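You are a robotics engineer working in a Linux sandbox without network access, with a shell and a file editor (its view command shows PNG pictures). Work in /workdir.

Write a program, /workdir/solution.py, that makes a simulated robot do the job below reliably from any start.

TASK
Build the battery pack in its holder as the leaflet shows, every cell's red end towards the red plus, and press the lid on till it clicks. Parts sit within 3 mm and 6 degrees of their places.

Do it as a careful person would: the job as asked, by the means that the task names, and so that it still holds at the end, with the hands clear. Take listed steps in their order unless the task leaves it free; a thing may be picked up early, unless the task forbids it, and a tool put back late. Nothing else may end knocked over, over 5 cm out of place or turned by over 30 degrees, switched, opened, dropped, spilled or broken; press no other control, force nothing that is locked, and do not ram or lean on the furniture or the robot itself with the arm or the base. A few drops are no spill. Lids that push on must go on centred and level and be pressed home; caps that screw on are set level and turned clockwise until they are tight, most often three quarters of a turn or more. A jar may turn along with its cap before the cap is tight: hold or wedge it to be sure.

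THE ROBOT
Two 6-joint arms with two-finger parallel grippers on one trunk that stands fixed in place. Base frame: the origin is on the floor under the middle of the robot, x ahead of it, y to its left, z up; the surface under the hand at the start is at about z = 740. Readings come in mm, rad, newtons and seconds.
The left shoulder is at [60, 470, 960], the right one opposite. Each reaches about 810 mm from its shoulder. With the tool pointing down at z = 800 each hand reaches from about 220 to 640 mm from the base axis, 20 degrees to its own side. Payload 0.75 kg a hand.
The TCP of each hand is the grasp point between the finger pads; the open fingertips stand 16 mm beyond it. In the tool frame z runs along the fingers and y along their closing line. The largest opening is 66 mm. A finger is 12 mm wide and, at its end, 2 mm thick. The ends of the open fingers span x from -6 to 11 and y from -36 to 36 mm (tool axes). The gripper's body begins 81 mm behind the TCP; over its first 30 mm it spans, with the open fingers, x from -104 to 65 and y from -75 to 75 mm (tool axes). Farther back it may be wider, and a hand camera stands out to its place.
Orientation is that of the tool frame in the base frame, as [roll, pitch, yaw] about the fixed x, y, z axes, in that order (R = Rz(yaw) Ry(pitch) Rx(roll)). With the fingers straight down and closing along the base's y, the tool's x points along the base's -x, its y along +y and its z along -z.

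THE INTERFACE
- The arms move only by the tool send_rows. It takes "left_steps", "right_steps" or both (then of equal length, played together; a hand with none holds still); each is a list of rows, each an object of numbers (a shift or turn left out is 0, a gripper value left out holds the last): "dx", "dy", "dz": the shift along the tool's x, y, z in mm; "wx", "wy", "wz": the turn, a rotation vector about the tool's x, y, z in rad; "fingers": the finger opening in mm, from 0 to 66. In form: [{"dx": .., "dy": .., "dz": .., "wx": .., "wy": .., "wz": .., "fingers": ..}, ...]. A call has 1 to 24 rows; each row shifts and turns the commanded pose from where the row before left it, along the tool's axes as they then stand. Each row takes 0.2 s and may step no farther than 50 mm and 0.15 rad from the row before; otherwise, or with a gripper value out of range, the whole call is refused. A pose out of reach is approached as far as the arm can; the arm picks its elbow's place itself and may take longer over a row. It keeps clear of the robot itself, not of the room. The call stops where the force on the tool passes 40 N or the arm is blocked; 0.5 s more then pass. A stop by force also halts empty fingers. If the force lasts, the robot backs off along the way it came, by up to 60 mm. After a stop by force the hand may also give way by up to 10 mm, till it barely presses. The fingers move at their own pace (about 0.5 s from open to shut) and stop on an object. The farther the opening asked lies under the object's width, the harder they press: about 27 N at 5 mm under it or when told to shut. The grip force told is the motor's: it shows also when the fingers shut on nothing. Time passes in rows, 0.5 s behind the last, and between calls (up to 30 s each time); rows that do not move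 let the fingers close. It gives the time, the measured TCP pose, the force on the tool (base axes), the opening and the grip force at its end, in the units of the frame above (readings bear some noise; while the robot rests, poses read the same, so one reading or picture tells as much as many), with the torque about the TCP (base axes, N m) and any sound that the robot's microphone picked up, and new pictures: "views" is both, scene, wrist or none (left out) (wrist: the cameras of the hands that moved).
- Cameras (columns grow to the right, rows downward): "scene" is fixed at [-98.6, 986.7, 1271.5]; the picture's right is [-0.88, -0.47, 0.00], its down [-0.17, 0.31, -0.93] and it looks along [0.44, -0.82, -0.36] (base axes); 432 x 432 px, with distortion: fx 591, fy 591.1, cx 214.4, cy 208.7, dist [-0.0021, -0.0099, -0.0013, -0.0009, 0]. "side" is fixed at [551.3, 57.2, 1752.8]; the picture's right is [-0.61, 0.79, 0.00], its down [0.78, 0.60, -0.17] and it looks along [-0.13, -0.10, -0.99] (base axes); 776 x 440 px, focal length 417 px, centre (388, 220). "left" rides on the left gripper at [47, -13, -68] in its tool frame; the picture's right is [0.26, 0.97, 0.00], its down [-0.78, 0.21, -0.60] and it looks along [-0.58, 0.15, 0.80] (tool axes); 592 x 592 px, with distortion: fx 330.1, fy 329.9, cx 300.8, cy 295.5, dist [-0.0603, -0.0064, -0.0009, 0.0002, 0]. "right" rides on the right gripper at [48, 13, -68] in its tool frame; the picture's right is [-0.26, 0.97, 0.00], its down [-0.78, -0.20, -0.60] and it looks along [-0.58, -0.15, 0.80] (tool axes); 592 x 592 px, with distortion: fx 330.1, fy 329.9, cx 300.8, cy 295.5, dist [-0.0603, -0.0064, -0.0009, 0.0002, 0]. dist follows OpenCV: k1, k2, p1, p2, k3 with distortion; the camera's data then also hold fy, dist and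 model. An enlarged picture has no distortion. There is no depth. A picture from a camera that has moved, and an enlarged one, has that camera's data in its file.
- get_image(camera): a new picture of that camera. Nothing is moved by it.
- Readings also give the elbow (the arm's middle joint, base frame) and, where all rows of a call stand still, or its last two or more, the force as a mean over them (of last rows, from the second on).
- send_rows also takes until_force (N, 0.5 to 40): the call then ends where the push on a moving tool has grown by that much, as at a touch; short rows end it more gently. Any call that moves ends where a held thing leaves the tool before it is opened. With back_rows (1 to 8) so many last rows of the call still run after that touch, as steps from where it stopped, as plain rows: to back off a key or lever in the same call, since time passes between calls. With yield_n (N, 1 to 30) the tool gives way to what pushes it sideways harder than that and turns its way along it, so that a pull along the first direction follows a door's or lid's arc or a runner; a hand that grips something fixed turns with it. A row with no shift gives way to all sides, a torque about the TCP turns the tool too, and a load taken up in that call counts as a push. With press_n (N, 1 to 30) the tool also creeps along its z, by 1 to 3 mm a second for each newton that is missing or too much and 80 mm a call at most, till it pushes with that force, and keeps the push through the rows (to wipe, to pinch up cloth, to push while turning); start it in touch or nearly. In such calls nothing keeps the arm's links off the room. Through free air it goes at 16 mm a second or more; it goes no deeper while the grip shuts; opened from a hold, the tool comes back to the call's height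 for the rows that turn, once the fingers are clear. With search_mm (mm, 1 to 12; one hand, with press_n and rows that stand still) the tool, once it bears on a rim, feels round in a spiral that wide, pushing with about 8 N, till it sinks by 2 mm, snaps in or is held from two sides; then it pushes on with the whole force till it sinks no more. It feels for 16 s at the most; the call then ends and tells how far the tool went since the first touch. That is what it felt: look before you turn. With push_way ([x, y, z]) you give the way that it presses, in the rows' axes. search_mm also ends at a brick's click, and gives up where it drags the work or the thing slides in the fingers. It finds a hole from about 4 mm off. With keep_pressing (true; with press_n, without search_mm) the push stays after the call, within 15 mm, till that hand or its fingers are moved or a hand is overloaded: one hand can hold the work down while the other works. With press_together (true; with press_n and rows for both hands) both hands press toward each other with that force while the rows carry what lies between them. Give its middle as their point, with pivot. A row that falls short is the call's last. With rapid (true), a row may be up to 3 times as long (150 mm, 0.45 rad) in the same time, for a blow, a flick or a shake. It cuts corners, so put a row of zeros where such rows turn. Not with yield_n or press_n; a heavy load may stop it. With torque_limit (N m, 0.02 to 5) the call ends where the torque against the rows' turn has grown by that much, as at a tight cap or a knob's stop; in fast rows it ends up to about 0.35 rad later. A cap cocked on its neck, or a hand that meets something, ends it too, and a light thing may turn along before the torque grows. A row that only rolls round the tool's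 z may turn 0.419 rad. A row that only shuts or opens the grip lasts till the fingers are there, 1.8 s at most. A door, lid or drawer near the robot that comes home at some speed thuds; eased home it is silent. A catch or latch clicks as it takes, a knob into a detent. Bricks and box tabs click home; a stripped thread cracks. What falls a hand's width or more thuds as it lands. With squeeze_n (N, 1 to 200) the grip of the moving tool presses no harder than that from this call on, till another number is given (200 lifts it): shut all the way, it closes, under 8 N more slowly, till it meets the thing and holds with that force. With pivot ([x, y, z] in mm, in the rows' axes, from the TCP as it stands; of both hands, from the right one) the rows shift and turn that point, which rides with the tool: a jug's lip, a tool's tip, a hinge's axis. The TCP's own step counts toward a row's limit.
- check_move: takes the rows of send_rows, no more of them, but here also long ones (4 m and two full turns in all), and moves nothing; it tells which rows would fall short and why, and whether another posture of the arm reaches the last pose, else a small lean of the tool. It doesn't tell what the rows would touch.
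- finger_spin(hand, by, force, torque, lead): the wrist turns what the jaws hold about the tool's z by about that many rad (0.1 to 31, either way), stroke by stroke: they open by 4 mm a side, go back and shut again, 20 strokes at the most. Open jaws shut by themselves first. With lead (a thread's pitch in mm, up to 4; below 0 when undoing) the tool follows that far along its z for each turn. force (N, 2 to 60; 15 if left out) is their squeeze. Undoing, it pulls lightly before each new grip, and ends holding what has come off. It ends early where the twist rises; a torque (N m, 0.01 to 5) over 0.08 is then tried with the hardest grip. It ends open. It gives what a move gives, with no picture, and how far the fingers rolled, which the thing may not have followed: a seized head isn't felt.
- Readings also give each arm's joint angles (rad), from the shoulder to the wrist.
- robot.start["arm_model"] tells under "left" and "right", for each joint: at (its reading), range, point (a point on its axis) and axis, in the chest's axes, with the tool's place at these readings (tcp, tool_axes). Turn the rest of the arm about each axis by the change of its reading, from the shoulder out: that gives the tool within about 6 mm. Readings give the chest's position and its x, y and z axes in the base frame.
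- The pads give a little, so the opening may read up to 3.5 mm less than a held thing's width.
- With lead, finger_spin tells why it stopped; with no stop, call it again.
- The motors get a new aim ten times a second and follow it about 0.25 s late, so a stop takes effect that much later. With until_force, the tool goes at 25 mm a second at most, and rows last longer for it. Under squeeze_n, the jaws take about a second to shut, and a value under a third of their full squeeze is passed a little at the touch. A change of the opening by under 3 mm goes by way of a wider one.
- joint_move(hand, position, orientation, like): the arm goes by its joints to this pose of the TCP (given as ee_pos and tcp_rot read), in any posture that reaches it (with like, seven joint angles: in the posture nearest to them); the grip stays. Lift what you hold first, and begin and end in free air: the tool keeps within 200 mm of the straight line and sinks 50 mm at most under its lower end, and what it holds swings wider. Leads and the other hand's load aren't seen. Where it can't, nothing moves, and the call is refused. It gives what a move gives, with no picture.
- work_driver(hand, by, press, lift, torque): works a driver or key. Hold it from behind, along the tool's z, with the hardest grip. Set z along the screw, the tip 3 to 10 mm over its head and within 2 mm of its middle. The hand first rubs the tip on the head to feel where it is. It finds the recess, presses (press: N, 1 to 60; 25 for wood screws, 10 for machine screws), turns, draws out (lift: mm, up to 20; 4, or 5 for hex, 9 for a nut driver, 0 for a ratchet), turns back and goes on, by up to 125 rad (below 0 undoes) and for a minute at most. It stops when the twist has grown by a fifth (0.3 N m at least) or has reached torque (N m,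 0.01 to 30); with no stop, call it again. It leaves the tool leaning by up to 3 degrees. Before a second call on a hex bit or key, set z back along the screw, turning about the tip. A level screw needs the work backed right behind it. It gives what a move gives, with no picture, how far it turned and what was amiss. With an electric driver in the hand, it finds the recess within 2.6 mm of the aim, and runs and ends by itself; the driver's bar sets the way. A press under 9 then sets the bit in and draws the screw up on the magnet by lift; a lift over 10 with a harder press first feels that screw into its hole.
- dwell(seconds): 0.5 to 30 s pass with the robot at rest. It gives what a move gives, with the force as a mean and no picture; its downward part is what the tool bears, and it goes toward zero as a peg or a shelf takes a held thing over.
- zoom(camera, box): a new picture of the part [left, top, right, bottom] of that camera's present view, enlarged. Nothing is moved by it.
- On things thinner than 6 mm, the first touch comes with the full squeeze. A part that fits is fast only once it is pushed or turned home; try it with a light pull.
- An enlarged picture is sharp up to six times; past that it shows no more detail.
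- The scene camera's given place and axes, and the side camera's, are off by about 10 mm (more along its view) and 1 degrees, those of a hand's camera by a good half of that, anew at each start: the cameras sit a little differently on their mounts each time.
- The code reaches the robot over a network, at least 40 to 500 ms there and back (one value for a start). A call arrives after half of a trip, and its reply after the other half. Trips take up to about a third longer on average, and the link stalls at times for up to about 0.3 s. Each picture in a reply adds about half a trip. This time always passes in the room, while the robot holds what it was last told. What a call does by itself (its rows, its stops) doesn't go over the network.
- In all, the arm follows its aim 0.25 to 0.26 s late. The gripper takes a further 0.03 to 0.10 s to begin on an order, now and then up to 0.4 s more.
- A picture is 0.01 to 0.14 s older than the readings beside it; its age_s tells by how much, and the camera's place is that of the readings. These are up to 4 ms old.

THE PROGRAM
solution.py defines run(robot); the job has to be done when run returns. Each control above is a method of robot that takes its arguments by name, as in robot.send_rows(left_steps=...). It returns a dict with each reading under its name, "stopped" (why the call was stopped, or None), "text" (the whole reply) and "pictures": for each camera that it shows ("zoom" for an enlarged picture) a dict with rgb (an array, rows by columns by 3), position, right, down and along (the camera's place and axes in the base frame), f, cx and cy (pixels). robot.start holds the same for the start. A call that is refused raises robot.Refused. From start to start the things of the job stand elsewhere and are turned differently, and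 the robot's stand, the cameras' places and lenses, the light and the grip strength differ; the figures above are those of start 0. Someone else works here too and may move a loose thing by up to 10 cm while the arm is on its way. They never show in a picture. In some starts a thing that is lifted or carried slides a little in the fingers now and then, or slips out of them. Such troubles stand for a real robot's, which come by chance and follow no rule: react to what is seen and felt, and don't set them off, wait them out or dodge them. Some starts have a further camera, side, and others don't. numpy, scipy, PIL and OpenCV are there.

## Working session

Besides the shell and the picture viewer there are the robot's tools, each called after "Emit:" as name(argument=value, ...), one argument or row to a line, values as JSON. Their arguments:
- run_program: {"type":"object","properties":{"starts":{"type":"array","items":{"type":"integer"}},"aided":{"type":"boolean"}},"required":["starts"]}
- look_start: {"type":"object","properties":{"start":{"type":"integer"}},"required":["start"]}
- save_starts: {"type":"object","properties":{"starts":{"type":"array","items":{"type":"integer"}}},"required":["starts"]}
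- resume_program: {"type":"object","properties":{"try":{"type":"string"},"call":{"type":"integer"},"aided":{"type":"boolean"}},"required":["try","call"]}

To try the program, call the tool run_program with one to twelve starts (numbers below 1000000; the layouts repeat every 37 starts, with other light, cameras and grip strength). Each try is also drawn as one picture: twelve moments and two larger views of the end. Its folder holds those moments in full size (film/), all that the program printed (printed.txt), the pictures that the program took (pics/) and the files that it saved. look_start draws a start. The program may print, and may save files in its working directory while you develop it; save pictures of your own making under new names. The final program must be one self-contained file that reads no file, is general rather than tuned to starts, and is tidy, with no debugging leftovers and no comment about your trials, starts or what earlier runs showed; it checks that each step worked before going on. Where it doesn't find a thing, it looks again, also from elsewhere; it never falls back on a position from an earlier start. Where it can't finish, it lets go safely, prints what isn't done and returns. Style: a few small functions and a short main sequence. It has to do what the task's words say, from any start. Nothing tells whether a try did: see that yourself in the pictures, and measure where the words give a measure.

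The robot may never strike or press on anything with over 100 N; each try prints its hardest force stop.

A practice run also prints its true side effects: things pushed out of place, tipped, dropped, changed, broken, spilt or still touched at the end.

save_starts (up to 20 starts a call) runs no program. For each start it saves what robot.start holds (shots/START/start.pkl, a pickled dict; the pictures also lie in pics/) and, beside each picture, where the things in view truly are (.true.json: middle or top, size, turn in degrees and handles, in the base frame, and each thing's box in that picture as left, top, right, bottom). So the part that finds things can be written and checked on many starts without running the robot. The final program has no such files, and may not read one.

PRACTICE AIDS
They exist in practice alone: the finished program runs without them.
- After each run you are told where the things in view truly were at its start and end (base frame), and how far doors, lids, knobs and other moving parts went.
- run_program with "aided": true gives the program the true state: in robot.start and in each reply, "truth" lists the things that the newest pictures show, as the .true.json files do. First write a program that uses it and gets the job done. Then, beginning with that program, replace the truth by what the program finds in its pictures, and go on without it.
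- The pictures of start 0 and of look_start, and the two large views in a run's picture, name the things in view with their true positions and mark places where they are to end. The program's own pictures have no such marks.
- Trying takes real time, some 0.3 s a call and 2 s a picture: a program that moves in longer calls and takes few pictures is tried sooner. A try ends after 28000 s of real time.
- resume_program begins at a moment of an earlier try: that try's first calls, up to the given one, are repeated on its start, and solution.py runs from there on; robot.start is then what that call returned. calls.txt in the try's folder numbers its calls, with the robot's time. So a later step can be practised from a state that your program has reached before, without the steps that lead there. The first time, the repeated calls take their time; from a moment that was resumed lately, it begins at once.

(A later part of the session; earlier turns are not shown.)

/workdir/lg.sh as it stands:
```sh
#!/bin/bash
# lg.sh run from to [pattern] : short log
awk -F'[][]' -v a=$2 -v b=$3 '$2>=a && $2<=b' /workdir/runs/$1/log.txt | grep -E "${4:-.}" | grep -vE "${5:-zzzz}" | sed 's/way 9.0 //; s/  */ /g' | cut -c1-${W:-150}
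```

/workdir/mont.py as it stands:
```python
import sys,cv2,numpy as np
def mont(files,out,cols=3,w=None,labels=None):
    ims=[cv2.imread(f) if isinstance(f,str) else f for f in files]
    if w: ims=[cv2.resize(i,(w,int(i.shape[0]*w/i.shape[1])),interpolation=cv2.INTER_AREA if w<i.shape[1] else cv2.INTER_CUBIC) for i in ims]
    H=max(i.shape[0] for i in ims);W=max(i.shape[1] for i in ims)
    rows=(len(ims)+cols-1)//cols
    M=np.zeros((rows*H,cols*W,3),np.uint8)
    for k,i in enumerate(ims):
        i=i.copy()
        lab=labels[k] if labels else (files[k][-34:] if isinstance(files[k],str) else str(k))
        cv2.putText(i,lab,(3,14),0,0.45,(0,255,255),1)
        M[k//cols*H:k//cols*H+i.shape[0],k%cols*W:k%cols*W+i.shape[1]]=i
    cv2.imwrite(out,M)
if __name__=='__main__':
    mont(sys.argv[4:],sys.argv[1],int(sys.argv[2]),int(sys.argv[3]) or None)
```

```bash
cd /workdir && cat src/i_hands.py src/j_main.py; cat m3.py devlog.py
```

```text
# ---------------------------------------------------------------- taking and putting

MOVED = spread_of(5, 4, .7, .5, .5, 4)
JOLTED = spread_of(1.5, 1.5, 1, 3, 3, 2)
ASKEW = spread_of(3, 3, 4, 8, 8, 5)
RESTING = spread_of(.9, .9, .3, 1.5, .5, 1.2)
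BUMPED = spread_of(2.5, 2.5, 1.5, .7, .5, .7)
DEPTH = {"shell": 6.1, "plate": 10, "board": 8, "connector": 10, "cutout": 8, "cell": 18, "lid": 5.5}
OFFSETS = ((0, 0), (.7, 0), (-.7, 0), (0, 0), (1.4, 0), (-1.4, 0), (0, .9), (0, -.9))
PLAIN = {kind: .7 * least for kind, least in SURE.items()} | {"connector": .77, "cutout": .65}


def hover(arm, thing, grip):
    """Brings the open hand over its grip on a part, and sees exactly where that part is."""
    before = thing.place()
    arm.world.use(arm).travel(raised(before @ grip, 35))
    arm.fingers(66)
    thing.loosen(spread_of(.7, .7, .5, .1, .1, .5))
    view = View(arm)
    if view.moved(thing) or not view.track(thing, .75 * SURE[thing.kind], MOVED):
        thing.lose()
        raise Setback(f"the {thing.kind} is no longer where it was")
    if length(between(before, thing.place()) * (1, 1, 1, 0, 0, 60)) > 10:
        raise Setback(f"the {thing.kind} has moved")


def reach(arm, thing, grip, opening):
    """Lines the fingers up over a part, and lets them down to a grip on it."""
    goal = thing.place() @ grip
    above = raised(goal, carry(thing.place(), thing.shape.corners)[:, 2].max() - carry(goal, TIP)[2] + 7)
    arm.fingers(opening)
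    arm.glide(above)
    arm.square(arm.tool, above, DEG)
    arm.approach(arm.tool, raised(goal, 2.5), 1.5)
    arm.approach(arm.tool, goal, 1.5)
    miss = (arm.tool.place() - goal)[:3, 3]
    log("reach", miss)  # dev
    if arm.reply["stopped"] or miss[2] > 2.5 or length(miss[:2]) > 4:
        raise Setback("the fingers did not get down")


def take(way):
    """Looks at a part from close by, grips it and lifts it."""
    thing, arm, grips, grip = way.thing, way.arm, way.grips, way.grip
    hover(arm, thing, grip)
    goal = thing.place() @ grip
    openings = grips.width + np.array([10] if thing.kind == "cell" else [10, 14, 18])
    tightness = [ease(arm, thing.place()[None], grip[None], each + 6, [thing]).item() for each in openings]
    try:
        reach(arm, thing, grip, openings[(tightness - .01 * openings).argmin()])
        if thing.parent is None and thing.place()[2, 3] > TABLE + 12:
            arm.world.stands.append(thing.place()[:3, 3])
        arm.grasp(thing, grips)
        arm.lift(34)
        watch(arm)
    except Setback:
        arm.failures.append(goal)
        raise


def see_pack(view):
    """Refines where the holder, the shell and what is in it are."""
    world = view.world
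    world.shell.loosen(spread_of(.2, .2, 0, 0, 0, .05))
    for thing in world.known():
        if thing.seated or thing is world.holder:
            large = thing in (world.shell, world.holder)
            if not large or view.match(thing).amount > 25:
                view.track(thing, .35, BUMPED if thing is world.shell else None, .1)


def watch(arm):
    """Checks that the part is still in the hand, and refines where it and the pack are."""
    arm.check_hold()
    view = View(arm)
    see_pack(view)
    arm.held.loosen(arm.grips.slid / 200)
    view.track(arm.held, .4, arm.grips.slid, .12)


def release(arm, base, rest, opening):
    """Lets go of the held part, which should then be at a pose on a base."""
    thing, arm.held = arm.held, None
    arm.fingers(opening)
    thing.put(base, rest, JOLTED / 4)
    arm.lift(34)
    arm.fingers(66)


def views_of(arm, things):
    """The present view, and then views from other sides of whichever thing is first in a list."""
    other, = set(arm.world.arms) - {arm}
    for looker, distance in ((arm, None), (arm, 170), (other, 170), (other, 220), (arm, 220)):
        if view := look_at(arm.world, things[0].place()[:3, 3], distance, [looker]) if distance else View(arm):
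            see_pack(view)
            yield view


def see_seat(view, thing):
    """The sighting of a thing in its seat, or caught askew there if that shows clearly better."""
    thing.put(*thing.seat, RESTING)
    thing.known = True
    upright, prop = view.match(thing), DEPTH[thing.kind] / 2
    if upright.support > .77:
        return upright
    tips = [pose(z=prop * abs(side), pitch=side * prop / thing.shape.high[0]) for side in (-1, 0, 1)]
    tips += [pose(z=4, roll=roll * DEG) for roll in (-90, -45, 45, 90) if thing.kind in ("connector", "cutout")]
    askew = max((view.match(thing, ASKEW, tip) for tip in tips), key=lambda sighting: sighting.support)
    return askew if askew.support > upright.support + .12 else upright


def misplaced(arm, things):
    """Those of some things that no view shows in their seats; they are then known where they lie, or lost."""
    things, guesses = list(things), {}
    for view in views_of(arm, things):
        for thing in list(things):
            sighting = see_seat(view, thing)
            shift, corners = inverse(view.seen(thing.place())) @ sighting.place, thing.shape.corners
            near = length(carry(shift, corners) - corners).max() < 5
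            plain = sighting.support > PLAIN[thing.kind] and sighting.amount > 6
            thing.seated = near and plain and (thing.kind != "lid" or arm.world.clicked)
            log_sight(view, thing, sighting, thing.seated); log("rest", thing.kind, thing.seated, between(np.eye(4), shift) / [1, 1, 1, DEG, DEG, DEG])  # dev
            if thing.seated:
                view.track(thing, PLAIN[thing.kind])
                things.remove(thing)
            elif sighting.amount > 6 and sighting.support > guesses.get(thing, (SURE[thing.kind],))[0]:
                guesses[thing] = sighting.support, thing.local @ shift
        if not things:
            break
    for thing in things:
        thing.lose()
        if thing in guesses:
            thing.put(thing.seat[0], guesses[thing][1], JOLTED)
            thing.known = True
    return things


def easiest(arm, places, costs):
    """Which of some poses the held part is best brought to; None if the hand reaches none."""
    thing, grips = arm.held, arm.grips
    costs = costs + ease(arm, places, inverse(thing.local)[None], grips.width + grips.spare, [thing])[:, 0]
    log("easiest", costs.min(), fmt(places[costs.argmin()]))  # dev
    return costs.argmin() if costs.min() < np.inf else None


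def set_down(arm, places, costs):
    """Stands the held part on the table."""
    thing, holder = arm.held, arm.world.holder
    choice = easiest(arm, places, costs.clip(None, 100))
    if choice is None:
        raise Trouble(f"there is no place for the {thing.kind}")
    place = places[choice]
    arm.travel(raised(place, 22) @ inverse(thing.local))
    watch(arm)
    arm.glide(raised(place, 9) @ inverse(thing.local))
    arm.square(thing, raised(place, 9), .6 * DEG)
    place = pose(*(thing.place() - place)[:2, 3]) @ place
    arm.approach(thing, raised(place, 1.5), np.inf)
    arm.shift(thing, raised(thing.place(), place[2, 3] - thing.place()[2, 3] - .2), free=False)
    log("table", between(place, thing.place()) / [1, 1, 1, DEG, DEG, DEG])  # dev
    release(arm, holder, inverse(holder.place()) @ pose(*(thing.place() - place)[:2, 3]) @ place,
            arm.grips.width + 9 if thing.kind == "shell" else 66)
    if not any(view.track(thing, .7 * SURE[thing.kind], JOLTED) for view in views_of(arm, [thing])):
        thing.lose()


def enter(arm, rim, depth):
    """Lines the held part up over the rim of its opening and lets it down; tells whether it went in."""
    thing = arm.held
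    arm.square(thing, raised(rim, 11), .4 / thing.shape.high[0])
    arm.approach(thing, raised(rim, 4.5), 1.5)
    aside = arm.approach(thing, raised(rim, 1.8), .6)
    log("above", between(rim, thing.place()) / [1, 1, 1, DEG, DEG, DEG])  # dev
    if aside > 1 or arm.reply["stopped"]:
        return False
    arm.shift(thing, raised(rim, -4), free=False)
    for _ in range(2):
        inside = rim[2, 3] - thing.place()[2, 3]
        if 1.5 < inside < depth - 1.7:
            arm.shift(thing, raised(thing.place(), max(inside - depth + .7, -5)), free=False)
    log("down", depth, between(rim, thing.place()) / [1, 1, 1, DEG, DEG, DEG])  # dev
    return rim[2, 3] - thing.place()[2, 3] > depth / 2


def insert(arm, base, seat):
    """Puts the held part into its seat on a base; tells whether it went in."""
    thing = arm.held
    choice = easiest(arm, base.place() @ seat @ arm.grips.ends, arm.grips.end_costs)
    if choice is None:
        return False
    end = arm.grips.ends[choice]
    depth = DEPTH[thing.kind] - end[2, 3] * (thing.kind == "cell")

    def rim(offset=(0, 0)):
        return raised(base.place() @ seat @ pose(*offset) @ end, depth)

    arm.travel(pose(x=-70 * (thing.kind == "lid"), z=22) @ rim() @ inverse(thing.local))
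    watch(arm)
    for offset in OFFSETS:
        arm.glide(*(raised(rim(offset), height) @ inverse(thing.local) for height in (20, 11)))
        watch(arm)
        if enter(arm, rim(offset), depth) and (thing.kind != "lid" or press(arm)):
            return True
        arm.lift(20)
        arm.check_hold()
    arm.failures.append(rim() @ inverse(thing.local))
    return False


def press(arm):
    """Presses the held lid down, harder and harder, till it clicks."""
    down = (arm.tool.place()[:3, :3].T @ (0, 0, -1)).tolist()
    for force in (8, 14, 20, 25):
        arm.send(16 * [{"dz": 0}], press_n=force, push_way=down)
        log("press", force, fmt(inverse(arm.world.shell.place()) @ arm.held.place()), arm.reply[arm.name + "_force"], arm.reply[arm.name + "_moment"], 1e3 * (arm.joints.read - arm.aim), arm.opening)  # dev
        if any(sound in arm.reply["text"] for sound in ("snap", "click")):
            arm.world.clicked = True
            return True
    return False


def draw_nearer(world, lid):
    """Hooks the bar of a lid that lies too far for a grip, and draws it towards the robot."""
    away, arm = pose(yaw=np.pi * (lid.place()[0, 1] < 0)), world.arms[int(lid.place()[1, 3] < 0)]
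    hooks = away @ np.array([pose(x, across, LID_TOP + height + 5.1 * np.sin(lean * DEG), yaw * DEG, lean * DEG)
                             @ pose(yaw=face) @ DOWN @ pose(*-TIP)
                             for x in range(-50, 51, 25) for across, height in ((26, 2.5), (20, 2.5), (16, 4.5))
                             for yaw in range(-120, -59, 15) for lean in range(14, 50, 7) for face in (0, np.pi)])
    tips = carry(hooks, TIP[None])[:, 0]
    costs = ease(arm, lid.place()[None], hooks, 0, [])[0] + (tips[:, 0] / 40) ** 2 - .3 * abs(tips[:, 1])
    if costs.min() == np.inf:
        raise Trouble("the lid is out of reach")
    hook = hooks[costs.argmin()]
    log("HOOK", costs.min(), fmt(lid.place()), fmt(hook @ DOWN), tips[costs.argmin()])  # dev
    hover(arm, lid, hook)
    reach(arm, lid, hook, 0)
    back, start = -(lid.place() @ away)[:3, 1], arm.tool.place()
    arm.glide(pose(*50 * back) @ start, pose(*44 * back) @ raised(start, 5), free=False)
    arm.lift(34)
    arm.fingers(66)
    lid.put(None, pose(*38 * back) @ lid.place(), 0)
    lid.lose()


def bring(way, base, seat, stops):
    """Carries a part to its seat, or else to a stopover."""
    take(way)
    if way.direct and insert(way.arm, base, seat):
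        release(way.arm, base, seat, way.grips.width + way.grips.spare)
    else:
        set_down(way.arm, *stops)


def filled(world, kind, base, seat):
    """Whether a part that was last by a seat is seen to be in it."""
    for thing in world.things:
        if thing.kind == kind and (thing.known or thing.lost) and not thing.seated:
            if thing.distance((base.place() @ seat)[:3, 3]) < 10:
                thing.seat = base, seat
                return not misplaced(world.busy, [thing])
    return False


def choose(world, kind, seat, relay):
    """Plans for the loose parts of a kind. Where there is no way, all loose parts are looked for anew."""
    survey(world)
    if loose := world.loose([kind]):
        way, stops = plan(world, [thing for thing in loose if thing.parent] or loose, seat, relay)
        log("PLAN", kind, way.cost, way.arm.name, "at", fmt(way.thing.place()), "grip", fmt(way.grip @ DOWN), "direct", way.direct)  # dev
        if way.cost < np.inf or kind == "lid":
            return way, stops
    for thing in world.loose(REST):
        thing.lose()
    raise Setback(f"no {kind} was found within reach")


def install(world, kind, base, seat):
    """Brings a part of a kind to its seat, by way of the table where one grip does not do."""
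    relay, tries = RELAY, 10
    for arm in world.arms:
        arm.failures.clear()
    while world.busy.held or not filled(world, kind, base, seat):
        tries -= 1
        if tries < 0:
            raise Trouble(f"a {kind} could not be put in")
        try:
            if world.busy.held:
                set_down(world.busy, *stopovers(world, [world.busy.held]))
            way, stops = choose(world, kind, base.place() @ seat, relay)
            if kind == "lid" and (way.taking > 14 or way.cost == np.inf):
                draw_nearer(world, way.thing)
            else:
                bring(way, base, seat, stops)
                relay *= 3
        except Setback as setback:
            print("Trying again:", setback)
            log("SETBACK", setback)  # dev
            world.busy.lift(34)
            if not world.busy.held:
                world.busy.fingers(66)


def inspect(world):
    """Makes sure, before the lid hides them, that all parts are still in their seats."""
    look_at(world, world.shell.place()[:3, 3], 200, world.arms)
    for thing in misplaced(world.busy, world.things[3:]):
        install(world, thing.kind, *thing.seat)


def seats(world):
    """(kind, base, pose on that base) in the order of the leaflet."""
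    shell = world.shell
    yield "shell", world.holder, pose(z=BASE)
    for bay in (-1.5, -.5, .5, 1.5):
        yield "plate", shell, pose(bay * (PITCH - .2), -LANE / 2, 11.5, 90 * DEG)
    yield "board", shell, pose(-40.2, 33.45, 11.5)
    yield "connector", shell, pose(46.3, 33.4, 11.5)
    yield "cutout", shell, pose(88.45, 33.4, 11)
    for lane, bay in itertools.product((.5, -.5, -1.5), range(3)):
        tops = sorted(carry(thing.local, np.array([0, 0, 9]))[0] for thing in world.things if thing.kind == "plate")
        middle = np.clip((tops[bay] + tops[bay + 1]) / 2, (bay - 1) * PITCH - 1, (bay - 1) * PITCH + 1)
        yield "cell", shell, pose(middle, lane * LANE, 11.6)


# ---------------------------------------------------------------- the job

def build(world):
    calibration = Calibration(world)
    for arm in world.arms:
        calibration.learn(arm)
    for kind, base, seat in seats(world):
        install(world, kind, base, seat)
    inspect(world)
    install(world, "lid", world.shell, pose(z=7))


def finish(world):
    """Puts down what is still held, and takes the hands clear."""
    for arm in sorted(world.arms, key=lambda arm: arm is not world.busy):
        try:
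            if arm.held:
                set_down(arm, *stopovers(world, [arm.held]))
            arm.park()
        except Trouble as trouble:
            print(f"The {arm.name} hand is not clear:", trouble)


def run(robot):
    world = World(robot)
    try:
        build(world)
    except (Trouble, robot.Refused) as trouble:
        print(f"Stopped, because {trouble}. Not put in:", ", ".join(thing.kind for thing in world.things[1:] if not thing.seated))
    finish(world)
def run(robot):
    robot = Spy(robot); done = 0
    try:
        if RESUME:
            world = restore(robot, RESUME); done = sum(t.seated for t in world.things); Dev.calls = int(RESUME.split("ck")[-1][:-4])
        else:
            world = World(robot)
            calibration = Calibration(world)
            for arm in world.arms: calibration.learn(arm)
            survey(world)
            checkpoint(world, "surveyed"); report(world)
        for k, (kind, base, local) in enumerate(seats(world)):
            if done <= k < UPTO:
                install(world, kind, base, local)
                checkpoint(world, kind)
        if UPTO > 17:
            log("INSPECT")
            inspect(world)
            install(world, "lid", world.shell, pose(z=7)); checkpoint(world, "lid")
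    except Exception: print(traceback.format_exc()[-300:]); log(traceback.format_exc())
    try: finish(world)
    except Exception: log(traceback.format_exc())
    report(world); print("seated", sum(t.seated for t in world.things), "calls", Dev.calls)

# ---------------------------------------------------------------- dev only
import pickle, time, os, traceback, sys
np.set_printoptions(precision=2, suppress=True, linewidth=200)
class Dev: things = []; calls = 0; t = 0.0; out = None; truth = {}; views = []; t0 = time.time(); base = 0
def log(*a):
    if Dev.out is None: Dev.out = open("log.txt", "a")
    print(f"[{Dev.calls}]", *[round(x, 2) if isinstance(x, float) else x for x in a], file=Dev.out, flush=True)
def fmt(P):
    r = Rotation.from_matrix(P[:3, :3]).as_euler("xyz") / DEG
    return "(%.1f %.1f %.1f | %.1f %.1f %.1f)" % (*P[:3, 3], *r)
def log_move(arm, start, goal, tag, way, moving, free, miss=""):
    r = arm.reply; I = lambda v: " ".join("%d" % round(1e3 * x) for x in v)
    log(" " + tag, arm.name[0], "t%.0f" % r["t"], "miss", I(arm.joints.read - goal), "| lag", I(arm.joints.read - arm.aim), "| F", np.round(r[arm.name + "_force"]), "step", I(goal - start), miss)
    with open("moves.pkl", "ab") as f:
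        pickle.dump(dict(n=Dev.calls, arm=arm.name, tag=tag, way=way, moving=moving, free=free, start=start, goal=goal, read=arm.joints.read, aim=arm.aim, t=r["t"], F=r[arm.name + "_force"], M=r[arm.name + "_moment"], held=arm.held and arm.held.kind), f)
def log_view(view):
    view.n = Dev.calls
    cv2.imwrite(f"v{view.n}.png", Dev.last["rgb"][..., ::-1]); pickle.dump({k: v for k, v in Dev.last.items() if k != "rgb"}, open(f"v{view.n}.pkl", "wb"))
    log("view", view.arm.name, "tool", fmt(view.arm.tool.place()), "open", view.arm.opening)
    with open("truth.pkl", "ab") as f: pickle.dump((view.n, Dev.things), f)
def log_sight(view, thing, g, ok):
    kind = thing if isinstance(thing, str) else getattr(thing, "kind", "hand")
    P = view.camera.place() @ g.place
    d = between(thing.place(), P) / [1, 1, 1, DEG, DEG, DEG] if getattr(thing, "known", kind == "hand") else ""
    log("  see" if ok else "  NOT", kind, "%.2f/%.0f" % (g.support, g.amount), "way %.1f" % getattr(g, "way", 9), fmt(P), d)
    if ok and getattr(thing, "parent", None) is view.arm.tool and view.arm.held is thing: log_truth(view, thing)
    L = []
    if hasattr(g, "strokes"):
        k = g.strokes; sh = k.slopes @ g.twist; t, w = k.pull(sh, .8)
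        L = np.c_[k.middle + k.inward * sh[:, None], k.span, w].astype("f2")
    with open("sights.pkl", "ab") as f:
        pickle.dump(dict(n=view.n, arm=view.arm.name, kind=kind, ok=ok, lines=L, place=g.place, args=getattr(g, "args", None), camera=view.camera.place(), tool=view.seen(view.arm.tool.place()), opening=view.arm.opening, read=view.arm.joints.read), f)
NAMES = dict(shell="shell", plate="plate", board="board", connector="connector", cutout="cutout", cell="cell", lid="lid")
def true_of(thing):
    c = carry(thing.place(), np.array([0, 3.3, 6.3]) * (thing.kind == "shell") + (0, 0, 13.7 * (thing.kind == "lid")))
    T = [t for t in Dev.things if NAMES[thing.kind] in t["name"].split() and "centre" in t and length(t["centre"] - c) < 20]
    if T:
        t = min(T, key=lambda t: length(t["centre"] - c)); return t["centre"] - c, t
def log_truth(view, thing):
    a = true_of(thing); b = true_of(view.world.shell)
    if a: log("  TRUE", thing.kind, "off", thing.place()[:3, :3].T @ a[0], "rel", thing.place()[:3, :3].T @ (a[0] - b[0]) if b else "-", "tilt", a[1].get("tilt"), "mine %.1f" % (np.arccos(min(1, thing.place()[2, 2])) / DEG), "yaw %.1f" % ((a[1]["yaw"] - heading(thing.place()) / DEG + 45) % 90 - 45))
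_init = Sighting.__init__
def _sighting(self, picture, shape, place, spread, covers):
    names = {id(s): k for k, s in SHAPES.items()}
    self.args = (place, spread, [(names.get(id(s), "hand"), p.astype("f4"), m) for s, p, m in covers])
    _init(self, picture, shape, place, spread, covers)
Sighting.__init__ = _sighting
class Spy:
    def __init__(s, robot): s.__dict__.update(robot=robot, start=robot.start, Refused=robot.Refused)
    def __getattr__(s, name):
        def call(**kw):
            r = getattr(s.robot, name)(**kw); Dev.calls += 1
            if name == "get_image": Dev.last = r["pictures"][kw["camera"]]
            extra = [l for l in r["text"].split("\n") if l and not l.startswith(("t:", "left_", "right_", "chest", "left joints", "right joints", "truth"))]
            if name == "send_rows" and ("press_n" in kw or r["stopped"]): extra = extra or ["-"]
            if extra and name != "get_image": log("TEXT", extra)
            if name == "get_image": Dev.things = r.get("truth", []) if isinstance(r.get("truth"), list) else r.get("truth", {}).get("things", [])
            return r
        return call
def checkpoint(world, tag):
    robots = [a.robot for a in world.arms]
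    state = dict(spread=world.errors.spread, frames=[], arms=[], tag=tag, world={k: v for k, v in world.__dict__.items() if k not in ("errors", "things", "holder", "shell", "lid", "arms", "busy")})
    F = world.errors.frames
    for f in F:
        state["frames"].append({k: (F.index(v) if k == "parent" and v else (F.index(v[0]), v[1]) if k == "seat" and v else v) for k, v in f.__dict__.items() if k not in ("errors", "shape", "slot")})
    for a in world.arms:
        state["arms"].append(dict(aim=a.aim, parked=a.parked, mount=a.mount, held=F.index(a.held) if a.held else None, failures=[]))
    pickle.dump(state, open(f"ck{Dev.calls}.pkl", "wb")); log("CHECKPOINT", tag, "real", round(time.time() - Dev.t0), "cpu", round(time.process_time()))
def restore(robot, path):
    state = pickle.load(open(path, "rb")) if isinstance(path, str) else path
    for n in SIDES:
        if n not in robot.start["pictures"]: robot.start["pictures"][n] = dict(position=np.zeros(3), right=[1, 0, 0], down=[0, 1, 0], along=[0, 0, 1])
    world = World(robot); F = world.errors.frames; world.errors.spread = state["spread"]; world.__dict__.update(state["world"])
    for f, d in zip(F, state["frames"]):
        f.__dict__.update(d); f.parent = None if d["parent"] is None else F[d["parent"]]
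        if d.get("seat"): f.seat = F[d["seat"][0]], d["seat"][1]
    for a, d in zip(world.arms, state["arms"]):
        a.__dict__.update(d); a.held = None if d["held"] is None else F[d["held"]]
    return world
def report(world):
    for a in world.arms: log(a.name, "offset", (1e3 * a.joints.offset).round(), "sd", (1e3 * np.sqrt(np.diag(world.errors.spread)[a.joints.slot])).round(1), "mount", between(a.mount, a.camera.local) / [1, 1, 1, DEG, DEG, DEG], "sd", np.sqrt(np.diag(world.errors.spread)[a.camera.slot]) / [1, 1, 1, DEG, DEG, DEG])
    for t in world.things: log(t.kind, t.known, t.seated, fmt(t.place()), fmt(inverse(world.shell.place()) @ t.place()) if t.seated else "")
```

```bash
cd /workdir && ls runs | tail -30 && W=170 ./lg.sh 025_start76 960 1030 "" " [FS] [lr] " | grep -v "see cell\|see plate\|see board\|see conn\|see cutout" | head -70
```

```text
021_start6
022_start39
022_start40
022_start42
022_start44
022_start46
022_start49
022_start51
022_start56
022_start59
022_start62
022_start67
022_start69
024_start76
025_start107
025_start109
025_start75
025_start76
025_start78
025_start79
025_start82
025_start87
025_start88
025_start89
025_start97
025_start98
026_start97
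027_start97
028_start87
028_start97
[960] above [ 0.21 0.59 1.66 -0.3 -0.31 0.53]
[963] down 9.0 [ 0.83 1.42 -8.44 0.09 -0.14 0.47]
[968] view right tool (525.1 -43.2 823.3 | 172.6 -12.8 91.5) open 66.0
[968] see holder 0.66/119 (555.3 38.4 739.8 | 0.0 -0.0 -90.7) [ 0.24 0.16 0.13 0.02 -0.03 -0.03]
[968] see shell 0.65/166 (555.5 38.7 748.8 | -1.2 -0.2 -90.6) [ 0.09 0.14 0.13 -0.22 -0.16 -0.11]
[968] NOT board 0.00/0 (589.3 78.8 759.5 | -0.8 0.0 -90.6) [-0. 0. -0. -0. -0. 0.]
[968] NOT cutout 0.00/0 (588.0 -49.5 759.6 | -0.8 -0.6 -91.2) [ 0. -0. -0. 0. 0. 0.]
[968] NOT plate 0.00/0 (544.8 73.5 760.3 | -0.1 1.0 -0.4) [ 0. -0. -0. 0. -0. 0.]
[968] NOT plate 0.00/0 (545.9 142.8 759.9 | -0.7 0.8 -0.6) [ 0. 0. -0. 0. 0. 0.]
[968] NOT cell 0.00/0 (567.3 107.8 760.2 | -1.3 0.0 -90.6) [-0. 0. -0. 0. 0. -0.]
[968] NOT cell 0.00/0 (544.7 107.6 760.4 | -1.1 0.6 -90.4) [-0. 0. -0. 0. -0. -0.]
[968] NOT cell 0.00/0 (523.4 107.9 760.7 | -1.1 0.0 -90.7) [-0. 0. -0. 0. 0. 0.]
[968] NOT cell 0.65/39 (522.2 -27.5 772.5 | -0.9 0.6 -90.6) [-2.6 0.38 11.27 0.19 0.83 -0.01]
[968] rest cell False [-2.6 0.38 11.27 0.19 0.83 -0.01]
[970] view right tool (504.4 -64.6 846.6 | 164.8 -14.1 103.7) open 66.0
[970] see holder 0.72/112 (555.1 38.6 739.9 | 0.0 0.0 -90.6) [ 0.04 -0.07 0.25 0.03 0.03 -0.02]
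[970] see shell 0.60/105 (555.3 38.9 749.0 | -0.9 -0.2 -90.6) [-0.08 -0.16 0.24 0.16 0.02 -0.06]
[970] NOT board 0.00/0 (589.2 78.9 759.6 | -0.5 0.0 -90.6) [ 0. 0. -0. -0. 0. -0.]
[970] NOT plate 0.00/0 (544.7 73.6 760.3 | -0.1 0.8 -0.4) [ 0. -0. -0. -0. 0. -0.]
[970] NOT plate 0.00/0 (545.8 142.8 759.9 | -0.7 0.7 -0.6) [ 0. 0. -0. -0. -0. 0.]
[970] NOT cell 0.00/0 (567.3 107.8 760.3 | -1.1 0.1 -90.6) [-0. 0. -0. -0. -0. 0.]
[970] NOT cell 0.00/0 (544.6 107.6 760.4 | -0.9 0.6 -90.4) [-0. 0. -0. -0. -0. -0.]
[970] NOT cell 0.00/0 (523.3 107.9 760.7 | -0.9 0.0 -90.7) [-0. 0. -0. -0. -0. -0.]
[970] NOT cell 0.14/6 (566.8 37.6 760.2 | -0.6 0.1 -90.2) [ 0. 0.01 0.01 -0. 0. -0. ]
[970] NOT cell 0.26/19 (543.8 -30.9 761.0 | -0.9 -0.4 -90.2) [-0.01 -0.02 0.01 -0.02 0.06 -0.02]
[970] rest cell True [ 0.63 0.58 -0.02 -0.15 -0.07 -0.21]
[970] CHECKPOINT cell real 2451 cpu 195
[970] INSPECT
[972] view right tool (519.9 -16.5 854.3 | 162.7 -28.7 88.5) open 66.0
[973] view right tool (519.9 -16.5 854.3 | 162.7 -28.7 88.5) open 66.0
[973] see holder 0.61/171 (555.4 38.6 739.5 | 0.0 -0.0 -90.6) [-0.06 0.26 -0.1 0.02 -0. 0.01]
[973] see shell 0.42/295 (555.6 39.1 749.0 | -0.9 0.1 -90.7) [-0.31 0.19 0.18 0.03 0.26 -0.05]
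[973] NOT board 0.24/22 (589.5 79.1 760.1 | -0.5 0.2 -90.6) [ 0.03 0.15 0.2 -0.02 0.03 -0.01]
[973] NOT plate 0.00/0 (546.0 143.0 760.2 | -0.6 0.6 -0.6) [ 0. 0. -0. 0. 0. -0.]
[973] NOT cell 0.18/15 (567.0 37.8 760.3 | -0.4 0.3 -90.2) [-0.01 0.02 0.04 0.09 0.03 -0. ]
[973] NOT cell 0.35/19 (544.0 -30.7 760.9 | -0.8 -0.4 -90.2) [-0.05 -0.01 0.02 -0. -0.02 -0.03]
[973] NOT cell 0.31/15 (521.8 -30.5 761.1 | -0.9 -0.1 -90.6) [ 0.18 -0.16 0.06 0.05 0.01 -0.06]
[973] rest board True [ 0.28 -2.3 -0.2 0.89 0.02 -0.05]
[973] NOT connector 0.68/15 (587.7 -7.5 761.8 | 88.8 -0.9 -90.9) [-0.13 -0.96 1.85 89.66 -0.86 0.33]
[973] rest connector False [-0.13 -0.96 1.85 89.66 -0.86 0.33]
[973] rest cutout True [-0.04 0.17 0.03 -0.03 0. -0.33]
[973] rest plate True [-0.58 -0.26 0.06 0.07 -0.26 0.93]
[973] rest plate True [ 0.06 -0.29 0.11 0.14 -0.13 -0.12]
[973] rest plate True [-1.08 0.06 0.05 -0.04 -0.16 0.06]
[973] NOT plate 0.00/0 (546.1 142.8 760.2 | -0.1 0.8 -0.6) [ 0. 0. -0. 0. 0. 0.]
[973] rest plate False [0. 0. 0. 0. 0. 0.]
[973] NOT cell 0.61/9 (565.2 107.4 767.0 | -0.0 11.9 -87.3) [ 0.81 -2.52 6.93 0.45 11.98 3.41]
[973] rest cell False [ 0.81 -2.52 6.93 0.45 11.98 3.41]
[973] NOT cell 0.60/7 (539.2 107.5 757.2 | -0.6 2.0 -89.9) [ 0.93 -6.08 -3.33 0.2 2.13 0.69]
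[973] rest cell False [ 0.93 -6.08 -3.33 0.2 2.13 0.69]
[973] NOT cell 0.88/12 (538.5 39.7 757.8 | -0.6 2.4 -89.8) [-0.51 -6.03 -2.8 0.21 2.51 0.84]
[973] rest cell False [-0.51 -6.03 -2.8 0.21 2.51 0.84]
[973] NOT cell 0.74/17 (558.5 -31.1 764.8 | -0.1 -15.0 -95.0) [ 0.75 -7.74 4.29 0.07 -14.8 -4.51]
[973] rest cell False [ 0.75 -7.74 4.29 0.07 -14.8 -4.51]
[973] rest cell True [ 1.03 0.57 -0.08 -0.03 0.1 -0.1 ]
[973] rest cell True [ 0.67 0.29 0.07 -0.05 0.18 0.35]
[973] NOT cell 0.87/12 (561.7 40.4 758.3 | -1.9 5.4 -88.3) [-1.47 -5.16 -2.04 -1.19 5.49 2.39]
[973] rest cell False [-1.47 -5.16 -2.04 -1.19 5.49 2.39]
[973] NOT cell 0.78/16 (537.3 -31.4 763.7 | 0.2 -19.9 -94.9) [ 1.22 -6.61 2.94 0.26 -19.79 -4.32]
[973] rest cell False [ 1.22 -6.61 2.94 0.26 -19.79 -4.32]
[973] NOT cell 0.81/27 (521.7 -29.6 765.2 | -2.3 -1.9 -90.8) [-0.35 0.08 4.22 -1.55 -1.75 -0.3 ]
[973] rest cell False [-0.35 0.08 4.22 -1.55 -1.75 -0.3 ]
[975] view right tool (561.8 -56.7 838.0 | 162.6 -29.2 88.7) open 66.0
[975] see holder 0.70/157 (555.0 38.5 739.7 | -0.0 0.0 -90.6) [ 0.11 -0.1 0.1 -0.01 0.01 0.01]
[975] see shell 0.59/226 (555.5 39.1 749.1 | -0.9 -0.1 -90.6) [-0.08 -0.04 0.28 -0.1 0.09 -0.05]
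[975] rest connector True [-0.39 0.02 0.06 -0.1 0.06 0.03]
[975] NOT plate 0.00/0 (546.1 142.7 760.4 | -0.1 0.8 -0.6) [ 0. 0. -0. -0. 0. 0.]
[975] rest plate False [0. 0. 0. 0. 0. 0.]
[975] NOT cell 0.00/0 (567.6 108.2 760.2 | -0.8 -0.1 -90.6) [ 0. 0. -0. 0. -0. 0.]
[975] rest cell False [0. 0. 0. 0. 0. 0.]
```

```bash
cd /workdir && cat lg.sh show.py tr.py st.py
```

```text
#!/bin/bash
# lg.sh run from to [pattern] : short log
awk -F'[][]' -v a=$2 -v b=$3 '$2>=a && $2<=b' /workdir/runs/$1/log.txt | grep -E "${4:-.}" | grep -vE "${5:-zzzz}" | sed 's/way 9.0 //; s/  */ /g' | cut -c1-${W:-150}
# show.py run n[:kind] ... -> overlays
import sys,pickle,glob,json,cv2,numpy as np
from mont import mont
def sights(run):
    S=[];f=open(f'/workdir/runs/{run}/sights.pkl','rb')
    while True:
        try:S.append(pickle.load(f))
        except EOFError:return S
def picfile(run,n,arm=None): return f'/workdir/runs/{run}/v{n}.png'
def overlay(run,S,n,kinds=None,s=2,gain=1.3,pad=30,lines=True,allof=False):
    G=[g for g in S if g['n']==n];im=cv2.imread(picfile(run,n))
    im=cv2.resize(np.clip(im*float(gain),0,255).astype('u1'),None,fx=s,fy=s,interpolation=cv2.INTER_CUBIC);B=[]
    for g in G:
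        if kinds and g['kind'] not in kinds: continue
        if not kinds and not g['ok'] and not allof: continue
        for x,y,a,b,w in np.array(g['lines'],float):
            p,q=[((np.array([x+e*a,y+e*b])+.5)*s-.5)*8 for e in(-.3,.3)];B.append(p/8)
            if lines: cv2.line(im,tuple(int(v) for v in p),tuple(int(v) for v in q),(0,255,0) if w>.5 else (0,255,255) if w>.2 else (0,0,255),1,cv2.LINE_AA,3)
    if kinds and B:
        lo=np.maximum(np.min(B,0)-pad*s,0).astype(int);hi=(np.max(B,0)+pad*s).astype(int);im=im[lo[1]:hi[1],lo[0]:hi[0]]
    return im
if __name__=='__main__':
    A=[];Lb=[];run=None;opt=dict(s=1.,gain=1.3,pad=30,cols=3,w=0,lines=1)
    for a in sys.argv[1:]:
        if '=' in a: k,v=a.split('=');opt[k]=float(v);continue
        if 'start' in a: run=a;S=sights(run);continue
        n,*k=a.split(':');n=min((int(f.split('/v')[-1][:-4]) for f in glob.glob(f'/workdir/runs/{run}/v*.png')),key=lambda v:abs(v-int(n)));a=':'.join([str(n)]+k);A.append(overlay(run,S,int(n),k,opt['s'],opt['gain'],opt['pad'],opt['lines'],True));Lb.append(run+' '+a)
    mont(A,'/workdir/tmp/m.png',min(len(A),int(opt['cols'])),int(opt['w']) or None,Lb)
# tr.py run n [name]: truth at a view
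import sys,pickle,numpy as np
def load(run):
    T={};f=open(f'/workdir/runs/{run}/truth.pkl','rb')
    while True:
        try:n,t=pickle.load(f);T[n]=t
        except EOFError:return T
if __name__=='__main__':
    T=load(sys.argv[1]);n=min(T,key=lambda v:abs(v-int(sys.argv[2])))
    for t in T[n]:
        if len(sys.argv)<4 or any(k in t['name'] for k in sys.argv[3:]): print(n,t['name'],t.get('centre'),'yaw',t.get('yaw'),'tilt',t.get('tilt'))
# st.py RUN : one line of steps per start
import sys,glob,re
for d in sorted(glob.glob(f'runs/{sys.argv[1]}_start*'),key=lambda d:int(d.split('start')[1])):
    out=[]
    for l in open(d+'/log.txt'):
        w=l.split()
        if len(w)<2 or not l.startswith('['):
            if 'Trouble:' in l or 'Error' in l: out.append(' !'+l.strip()[-60:])
            continue
        if w[1]=='PLAN': out.append(f" {w[0]}{w[2][:4]}{w[4][0].upper()}{'' if w[-1]=='True' else '>'}:")
        elif w[1]=='above': out.append('a')
        elif w[1]=='down':
            v=[float(x) for x in re.findall(r'-?[\d.]+(?:e-?\d+)?',l.split(']',1)[1])]; out[-1]='+' if -v[3]>v[0]/2 else 'x'
        elif w[1]=='INSPECT': out.append(' '+w[0]+'INSP')
        elif w[1]=='rest' and w[3]=='False' and not any('INSP' in o for o in out): out.append('?')
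        elif w[1]=='LOST': out.append('L')
        elif w[1]=='HOOK': out.append('H')
        elif w[1]=='table': out.append('t')
        elif w[1]=='SETBACK': out.append('S')
        elif w[1]=='TEXT' and 'stopped in' in l: out.append('F')
        elif w[1]=='TEXT' and 'reach' in l: out.append('r')
        elif w[1]=='TEXT' and 'heard' in l: out.append('('+re.search(r"heard: ([^']*)",l)[1]+')')
    print(d.split('_')[-1],re.sub(r'(.)\1{3,}',lambda m:f'{m[1]}*{len(m[0])}',''.join(out))[:int(sys.argv[2]) if len(sys.argv)>2 else 900])
```

```bash
cd /workdir && W=170 ./lg.sh 025_start76 1 1100 "lid|HOOK|table|easiest.*39[0-9]\.|TEXT|SETBACK" "" | awk -F'[][]' '$2<60 || $2>975' | head -50; echo; W=170 ./lg.sh 025_start107 1180 1300 "lid|HOOK|table|TEXT|SETBACK|above|down" | head -50
```

```text
[54] NOT lid 0.45/83 way 0.5 (410.7 73.5 740.3 | -0.5 -0.0 -97.3) 
[54] NOT lid 0.18/65 way 1.0 (237.4 -37.6 739.7 | -0.0 -0.3 162.2) 
[54] NOT lid 0.16/40 way 0.7 (501.5 279.4 739.9 | -0.0 -0.1 118.8) 
[58] see lid 0.95/28 way 0.9 (717.1 282.1 739.4 | 0.4 0.1 147.4) 
[58] NOT lid 0.17/84 way 0.8 (507.8 312.5 740.1 | 0.0 -0.1 89.6) 
[58] NOT lid 0.05/45 way 0.8 (418.3 507.1 740.1 | -0.0 0.0 -115.1) 
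[979] PLAN lid 21.61 left at (715.4 282.1 739.8 | 0.1 0.2 147.0) grip (33.8 0.0 34.6 | 0.0 21.0 0.0) direct False
[982] see lid 0.77/126 (715.9 282.6 739.8 | 0.7 -0.1 146.9) [-0.15 -0.69 -0.02 0.54 -0.3 -0.03]
[992] grasp lid 13.0 (32.4 0.0 35.2 | 0.0 21.1 0.0) was (32.4 0.2 35.2 | -0.2 21.1 -0.1)
[995] see lid 0.83/76 (716.3 282.5 778.0 | 2.0 -0.0 146.5) [-1.48 0.04 0.56 1.23 0.01 -0.4 ]
[995] easiest 13.23 (395.1 75.0 740.0 | 0.0 0.0 -100.0)
[999] see lid 0.85/72 (394.2 76.4 757.3 | -2.1 0.8 -100.2) [ 0.29 0.04 0.74 -2.13 0.13 0.18]
[1005] table [-0.45 -0.05 2.51 1.13 -0.4 -0.53]
[1010] NOT lid 0.38/117 (400.4 74.6 740.0 | -1.2 -0.5 -100.7) [-0.45 2.89 -0.01 -1.17 -0.47 -0.66]
[1012] NOT lid 0.29/112 (399.7 75.3 739.8 | -1.4 -0.6 -100.5) [-1. 2.09 -0.16 -1.42 -0.58 -0.54]
[1015] NOT lid 0.31/110 (395.7 75.0 740.0 | 1.7 1.7 -100.1) [ 0.02 -1.78 0.04 1.65 1.74 -0.16]
[1017] NOT lid 0.27/101 (396.0 74.8 739.7 | 1.8 0.4 -100.1) [ 0.14 -1.44 -0.34 1.82 0.43 -0.05]
[1020] NOT lid 0.33/110 (394.5 75.3 740.8 | 0.7 0.4 -99.9) [-0.09 -2.96 0.84 0.66 0.4 0.07]
[1020] LOST lid (397.4 74.7 740.0 | -0.0 0.0 -100.0)
[1022] see lid 0.87/97 way 0.9 (377.4 78.8 741.2 | 1.1 -0.2 80.0) 
[1022] NOT lid 0.34/79 way 1.0 (317.3 95.2 739.4 | -0.1 -0.2 169.6) 
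[1022] NOT lid 0.06/46 way 0.8 (649.3 121.9 739.8 | -0.0 -0.1 101.0) 
[1022] PLAN lid 8.89 left at (377.6 78.8 740.7 | 0.8 -0.2 80.0) grip (-33.8 1.3 35.2 | 6.4 20.9 -177.7) direct True
[1025] see lid 0.87/119 (377.0 78.8 741.9 | 0.4 -0.2 80.0) [-0.12 0.61 1.12 -0.47 -0.03 -0.05]
[1034] grasp lid 13.3 (-33.8 0.0 35.1 | 0.0 21.1 180.0) was (-33.8 1.8 35.0 | 6.4 21.0 -177.6)
[1037] see lid 0.87/77 (377.0 78.1 777.8 | -1.1 0.2 80.1) [ 0.06 1.8 -0.46 4.77 0.42 0.12]
[1037] easiest 3.49 (395.2 50.0 740.0 | 0.0 0.0 -100.0)
[1040] see lid 0.64/76 (394.7 54.7 757.9 | -0.6 0.4 -100.1) [-0.47 0.19 -0.68 -0.1 -0.13 0.09]
[1044] table [ 0.3 -0.31 1.01 0.24 -0.12 -0.18]
[1049] NOT lid 0.35/123 (393.7 50.9 740.6 | 0.7 -0.9 -101.1) [-0.88 -1.39 0.57 0.7 -0.95 -1.14]
[1051] NOT lid 0.34/114 (393.1 51.0 740.3 | 0.9 -0.9 -101.3) [-0.83 -2. 0.35 0.85 -0.86 -1.27]
[1054] see lid 0.81/118 (402.6 49.2 740.4 | 1.4 -0.7 -100.8) [-0.72 7.74 0.46 1.41 -0.7 -0.82]
[1054] PLAN lid 2.83 left at (402.5 48.9 741.4 | -0.6 -0.3 -100.9) grip (-36.9 0.0 33.1 | 0.0 35.0 180.0) direct True
[1058] see lid 0.79/138 (402.9 48.6 739.7 | -0.8 -0.1 -100.8) [ 0.2 0.49 -1.69 -0.23 0.14 0.1 ]
[1067] grasp lid 13.0 (-36.3 0.0 34.1 | 0.0 35.2 180.0) was (-36.3 1.9 34.1 | -0.4 35.2 179.9)
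[1070] see lid 0.82/87 (404.9 48.8 774.0 | -1.2 -0.5 -100.7) [ 1.19 -0.08 -0.13 -0.59 -0.32 -0.18]
[1072] see lid 0.82/87 (470.0 43.9 775.5 | -1.8 0.7 -90.8) [-0.05 0.01 0.02 0. -0.12 0.01]
[1074] see lid 0.83/87 (545.5 40.0 769.9 | -1.6 -0.2 -90.5) [-0.07 -0. -0.07 0.01 -0.09 0.03]
[1090] see lid 0.70/85 (543.4 38.5 767.6 | 0.0 -1.3 -90.4) [ 0.4 0.96 0.5 1.68 -1.8 0.33]

[1186] above [ 0.47 0.1 1.81 -0.14 0.05 -0.13]
[1189] down 13.0 [ -0.5 -0.39 -11.27 0.15 0.26 -0.23]
[1199] PLAN lid inf left at (726.5 188.2 739.9 | -0.4 -0.2 -89.3) grip (-59.9 0.0 35.8 | 0.0 -49.0 0.0) direct True
[1199] HOOK -2.02 (726.5 188.2 739.9 | -0.4 -0.2 -89.3) (-52.6 16.4 36.6 | -0.0 -49.0 75.0) [-50. 26. 23.65]
[1204] see lid 0.89/92 (727.4 188.8 740.3 | 0.4 -0.3 -89.5) [-0.58 0.92 0.42 0.76 -0.12 -0.18]
[1219] LOST lid (689.3 188.3 739.9 | 0.3 -0.2 -89.4)
[1222] see lid 0.91/97 way 0.8 (699.8 187.3 740.4 | -0.5 -0.2 -81.1) 
[1222] NOT lid 0.10/82 way 0.7 (561.3 182.5 740.0 | -0.1 -0.1 37.8) 
[1222] NOT lid 0.05/47 way 0.3 (863.4 188.6 739.8 | 0.0 -0.0 102.7) 
[1222] PLAN lid inf left at (699.9 187.4 740.2 | -0.5 -0.2 -81.1) grip (-59.9 0.0 35.8 | 0.0 -49.0 0.0) direct True
[1222] HOOK -4.79 (699.9 187.4 740.2 | -0.5 -0.2 -81.1) (-28.4 13.3 32.9 | 0.0 42.0 -105.0) [-25. 26. 23.21]
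[1227] see lid 0.85/104 (699.0 187.3 739.7 | -0.5 -0.2 -81.1) [-0.07 -0.89 -0.51 -0.02 0.02 -0.03]
[1242] LOST lid (661.6 181.4 740.1 | -0.5 -0.2 -81.1)
[1244] see lid 0.87/105 way 0.6 (649.0 186.7 739.8 | -0.5 0.1 -80.6) 
[1244] NOT lid 0.10/105 way 0.6 (595.6 196.2 740.3 | 0.0 -0.1 -13.9) 
[1244] PLAN lid 12.69 left at (649.0 186.7 739.9 | -0.4 0.1 -80.6) grip (-35.4 -1.3 34.6 | -6.8 27.8 176.8) direct False
[1249] see lid 0.75/124 (650.5 186.2 740.0 | -0.4 -0.2 -80.8) [ 0.72 1.32 0.13 0.04 -0.3 -0.15]
[1259] grasp lid 13.7 (-34.4 0.0 36.0 | 0.0 28.5 180.0) was (-34.4 -1.5 35.9 | -7.5 28.4 176.7)
[1262] see lid 0.70/64 (649.5 185.8 770.8 | 3.0 1.2 -79.9) [ 3.48 -0.77 -0.1 -2.99 1.14 0.73]
[1264] see lid 0.76/64 (392.2 -20.6 755.5 | 0.2 0.5 -80.4) [ 0.09 -0.12 0.04 0.15 -0.16 -0.07]
[1267] table [ 1.18 0.4 1.72 0.25 -0.65 0.05]
[1272] NOT lid 0.37/137 (399.2 -22.4 740.5 | -1.2 -1.1 -79.8) [-0.9 3.31 0.47 -1.2 -1.06 0.21]
[1274] NOT lid 0.38/106 (395.0 -24.2 741.1 | -0.6 -0.2 -80.3) [ 0.11 -1.09 1.07 -0.58 -0.23 -0.3 ]
[1277] NOT lid 0.33/131 (399.3 -23.0 740.6 | -0.8 -0.3 -80.5) [-0.31 3.3 0.61 -0.78 -0.27 -0.5 ]
[1279] NOT lid 0.39/112 (393.4 -24.9 740.6 | 0.1 0.2 -80.0) [ 0.51 -2.8 0.63 0.09 0.2 -0.05]
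[1282] NOT lid 0.37/111 (393.6 -23.8 740.6 | -0.5 -0.5 -80.3) [-0.53 -2.39 0.66 -0.46 -0.48 -0.28]
[1282] LOST lid (396.1 -23.9 740.0 | 0.0 -0.0 -80.0)
[1284] see lid 0.88/102 way 0.8 (387.6 -25.1 741.0 | -0.8 0.2 -80.3) 
[1284] NOT lid 0.36/86 way 0.2 (315.8 26.4 739.6 | -0.0 -0.2 -170.2) 
[1284] NOT lid 0.22/78 way 0.0 (524.5 199.2 740.0 | 0.1 0.1 -90.3) 
[1284] PLAN lid 2.63 right at (387.7 -25.1 740.7 | -0.7 0.2 -80.3) grip (36.9 0.0 33.1 | 0.0 35.0 0.0) direct True
[1288] see lid 0.79/149 (388.0 -25.6 740.1 | -0.8 0.0 -80.4) [ 0.53 0.22 -0.56 -0.12 -0.15 -0.06]
[1298] grasp lid 13.0 (36.5 0.0 34.0 | 0.0 34.9 0.0) was (36.5 0.4 34.0 | 1.0 34.9 1.0)
```

```bash
cd /workdir && python show.py s=1 cols=3 lines=0 025_start76 58 982 1010 1022 1058 1090 && ls runs/025_start76 | grep -v "^v\|^ck" 
```

```text
calls.txt
film
film.png
log.txt
moves.pkl
pics
printed.txt
sights.pkl
solution.py
truth.pkl
```

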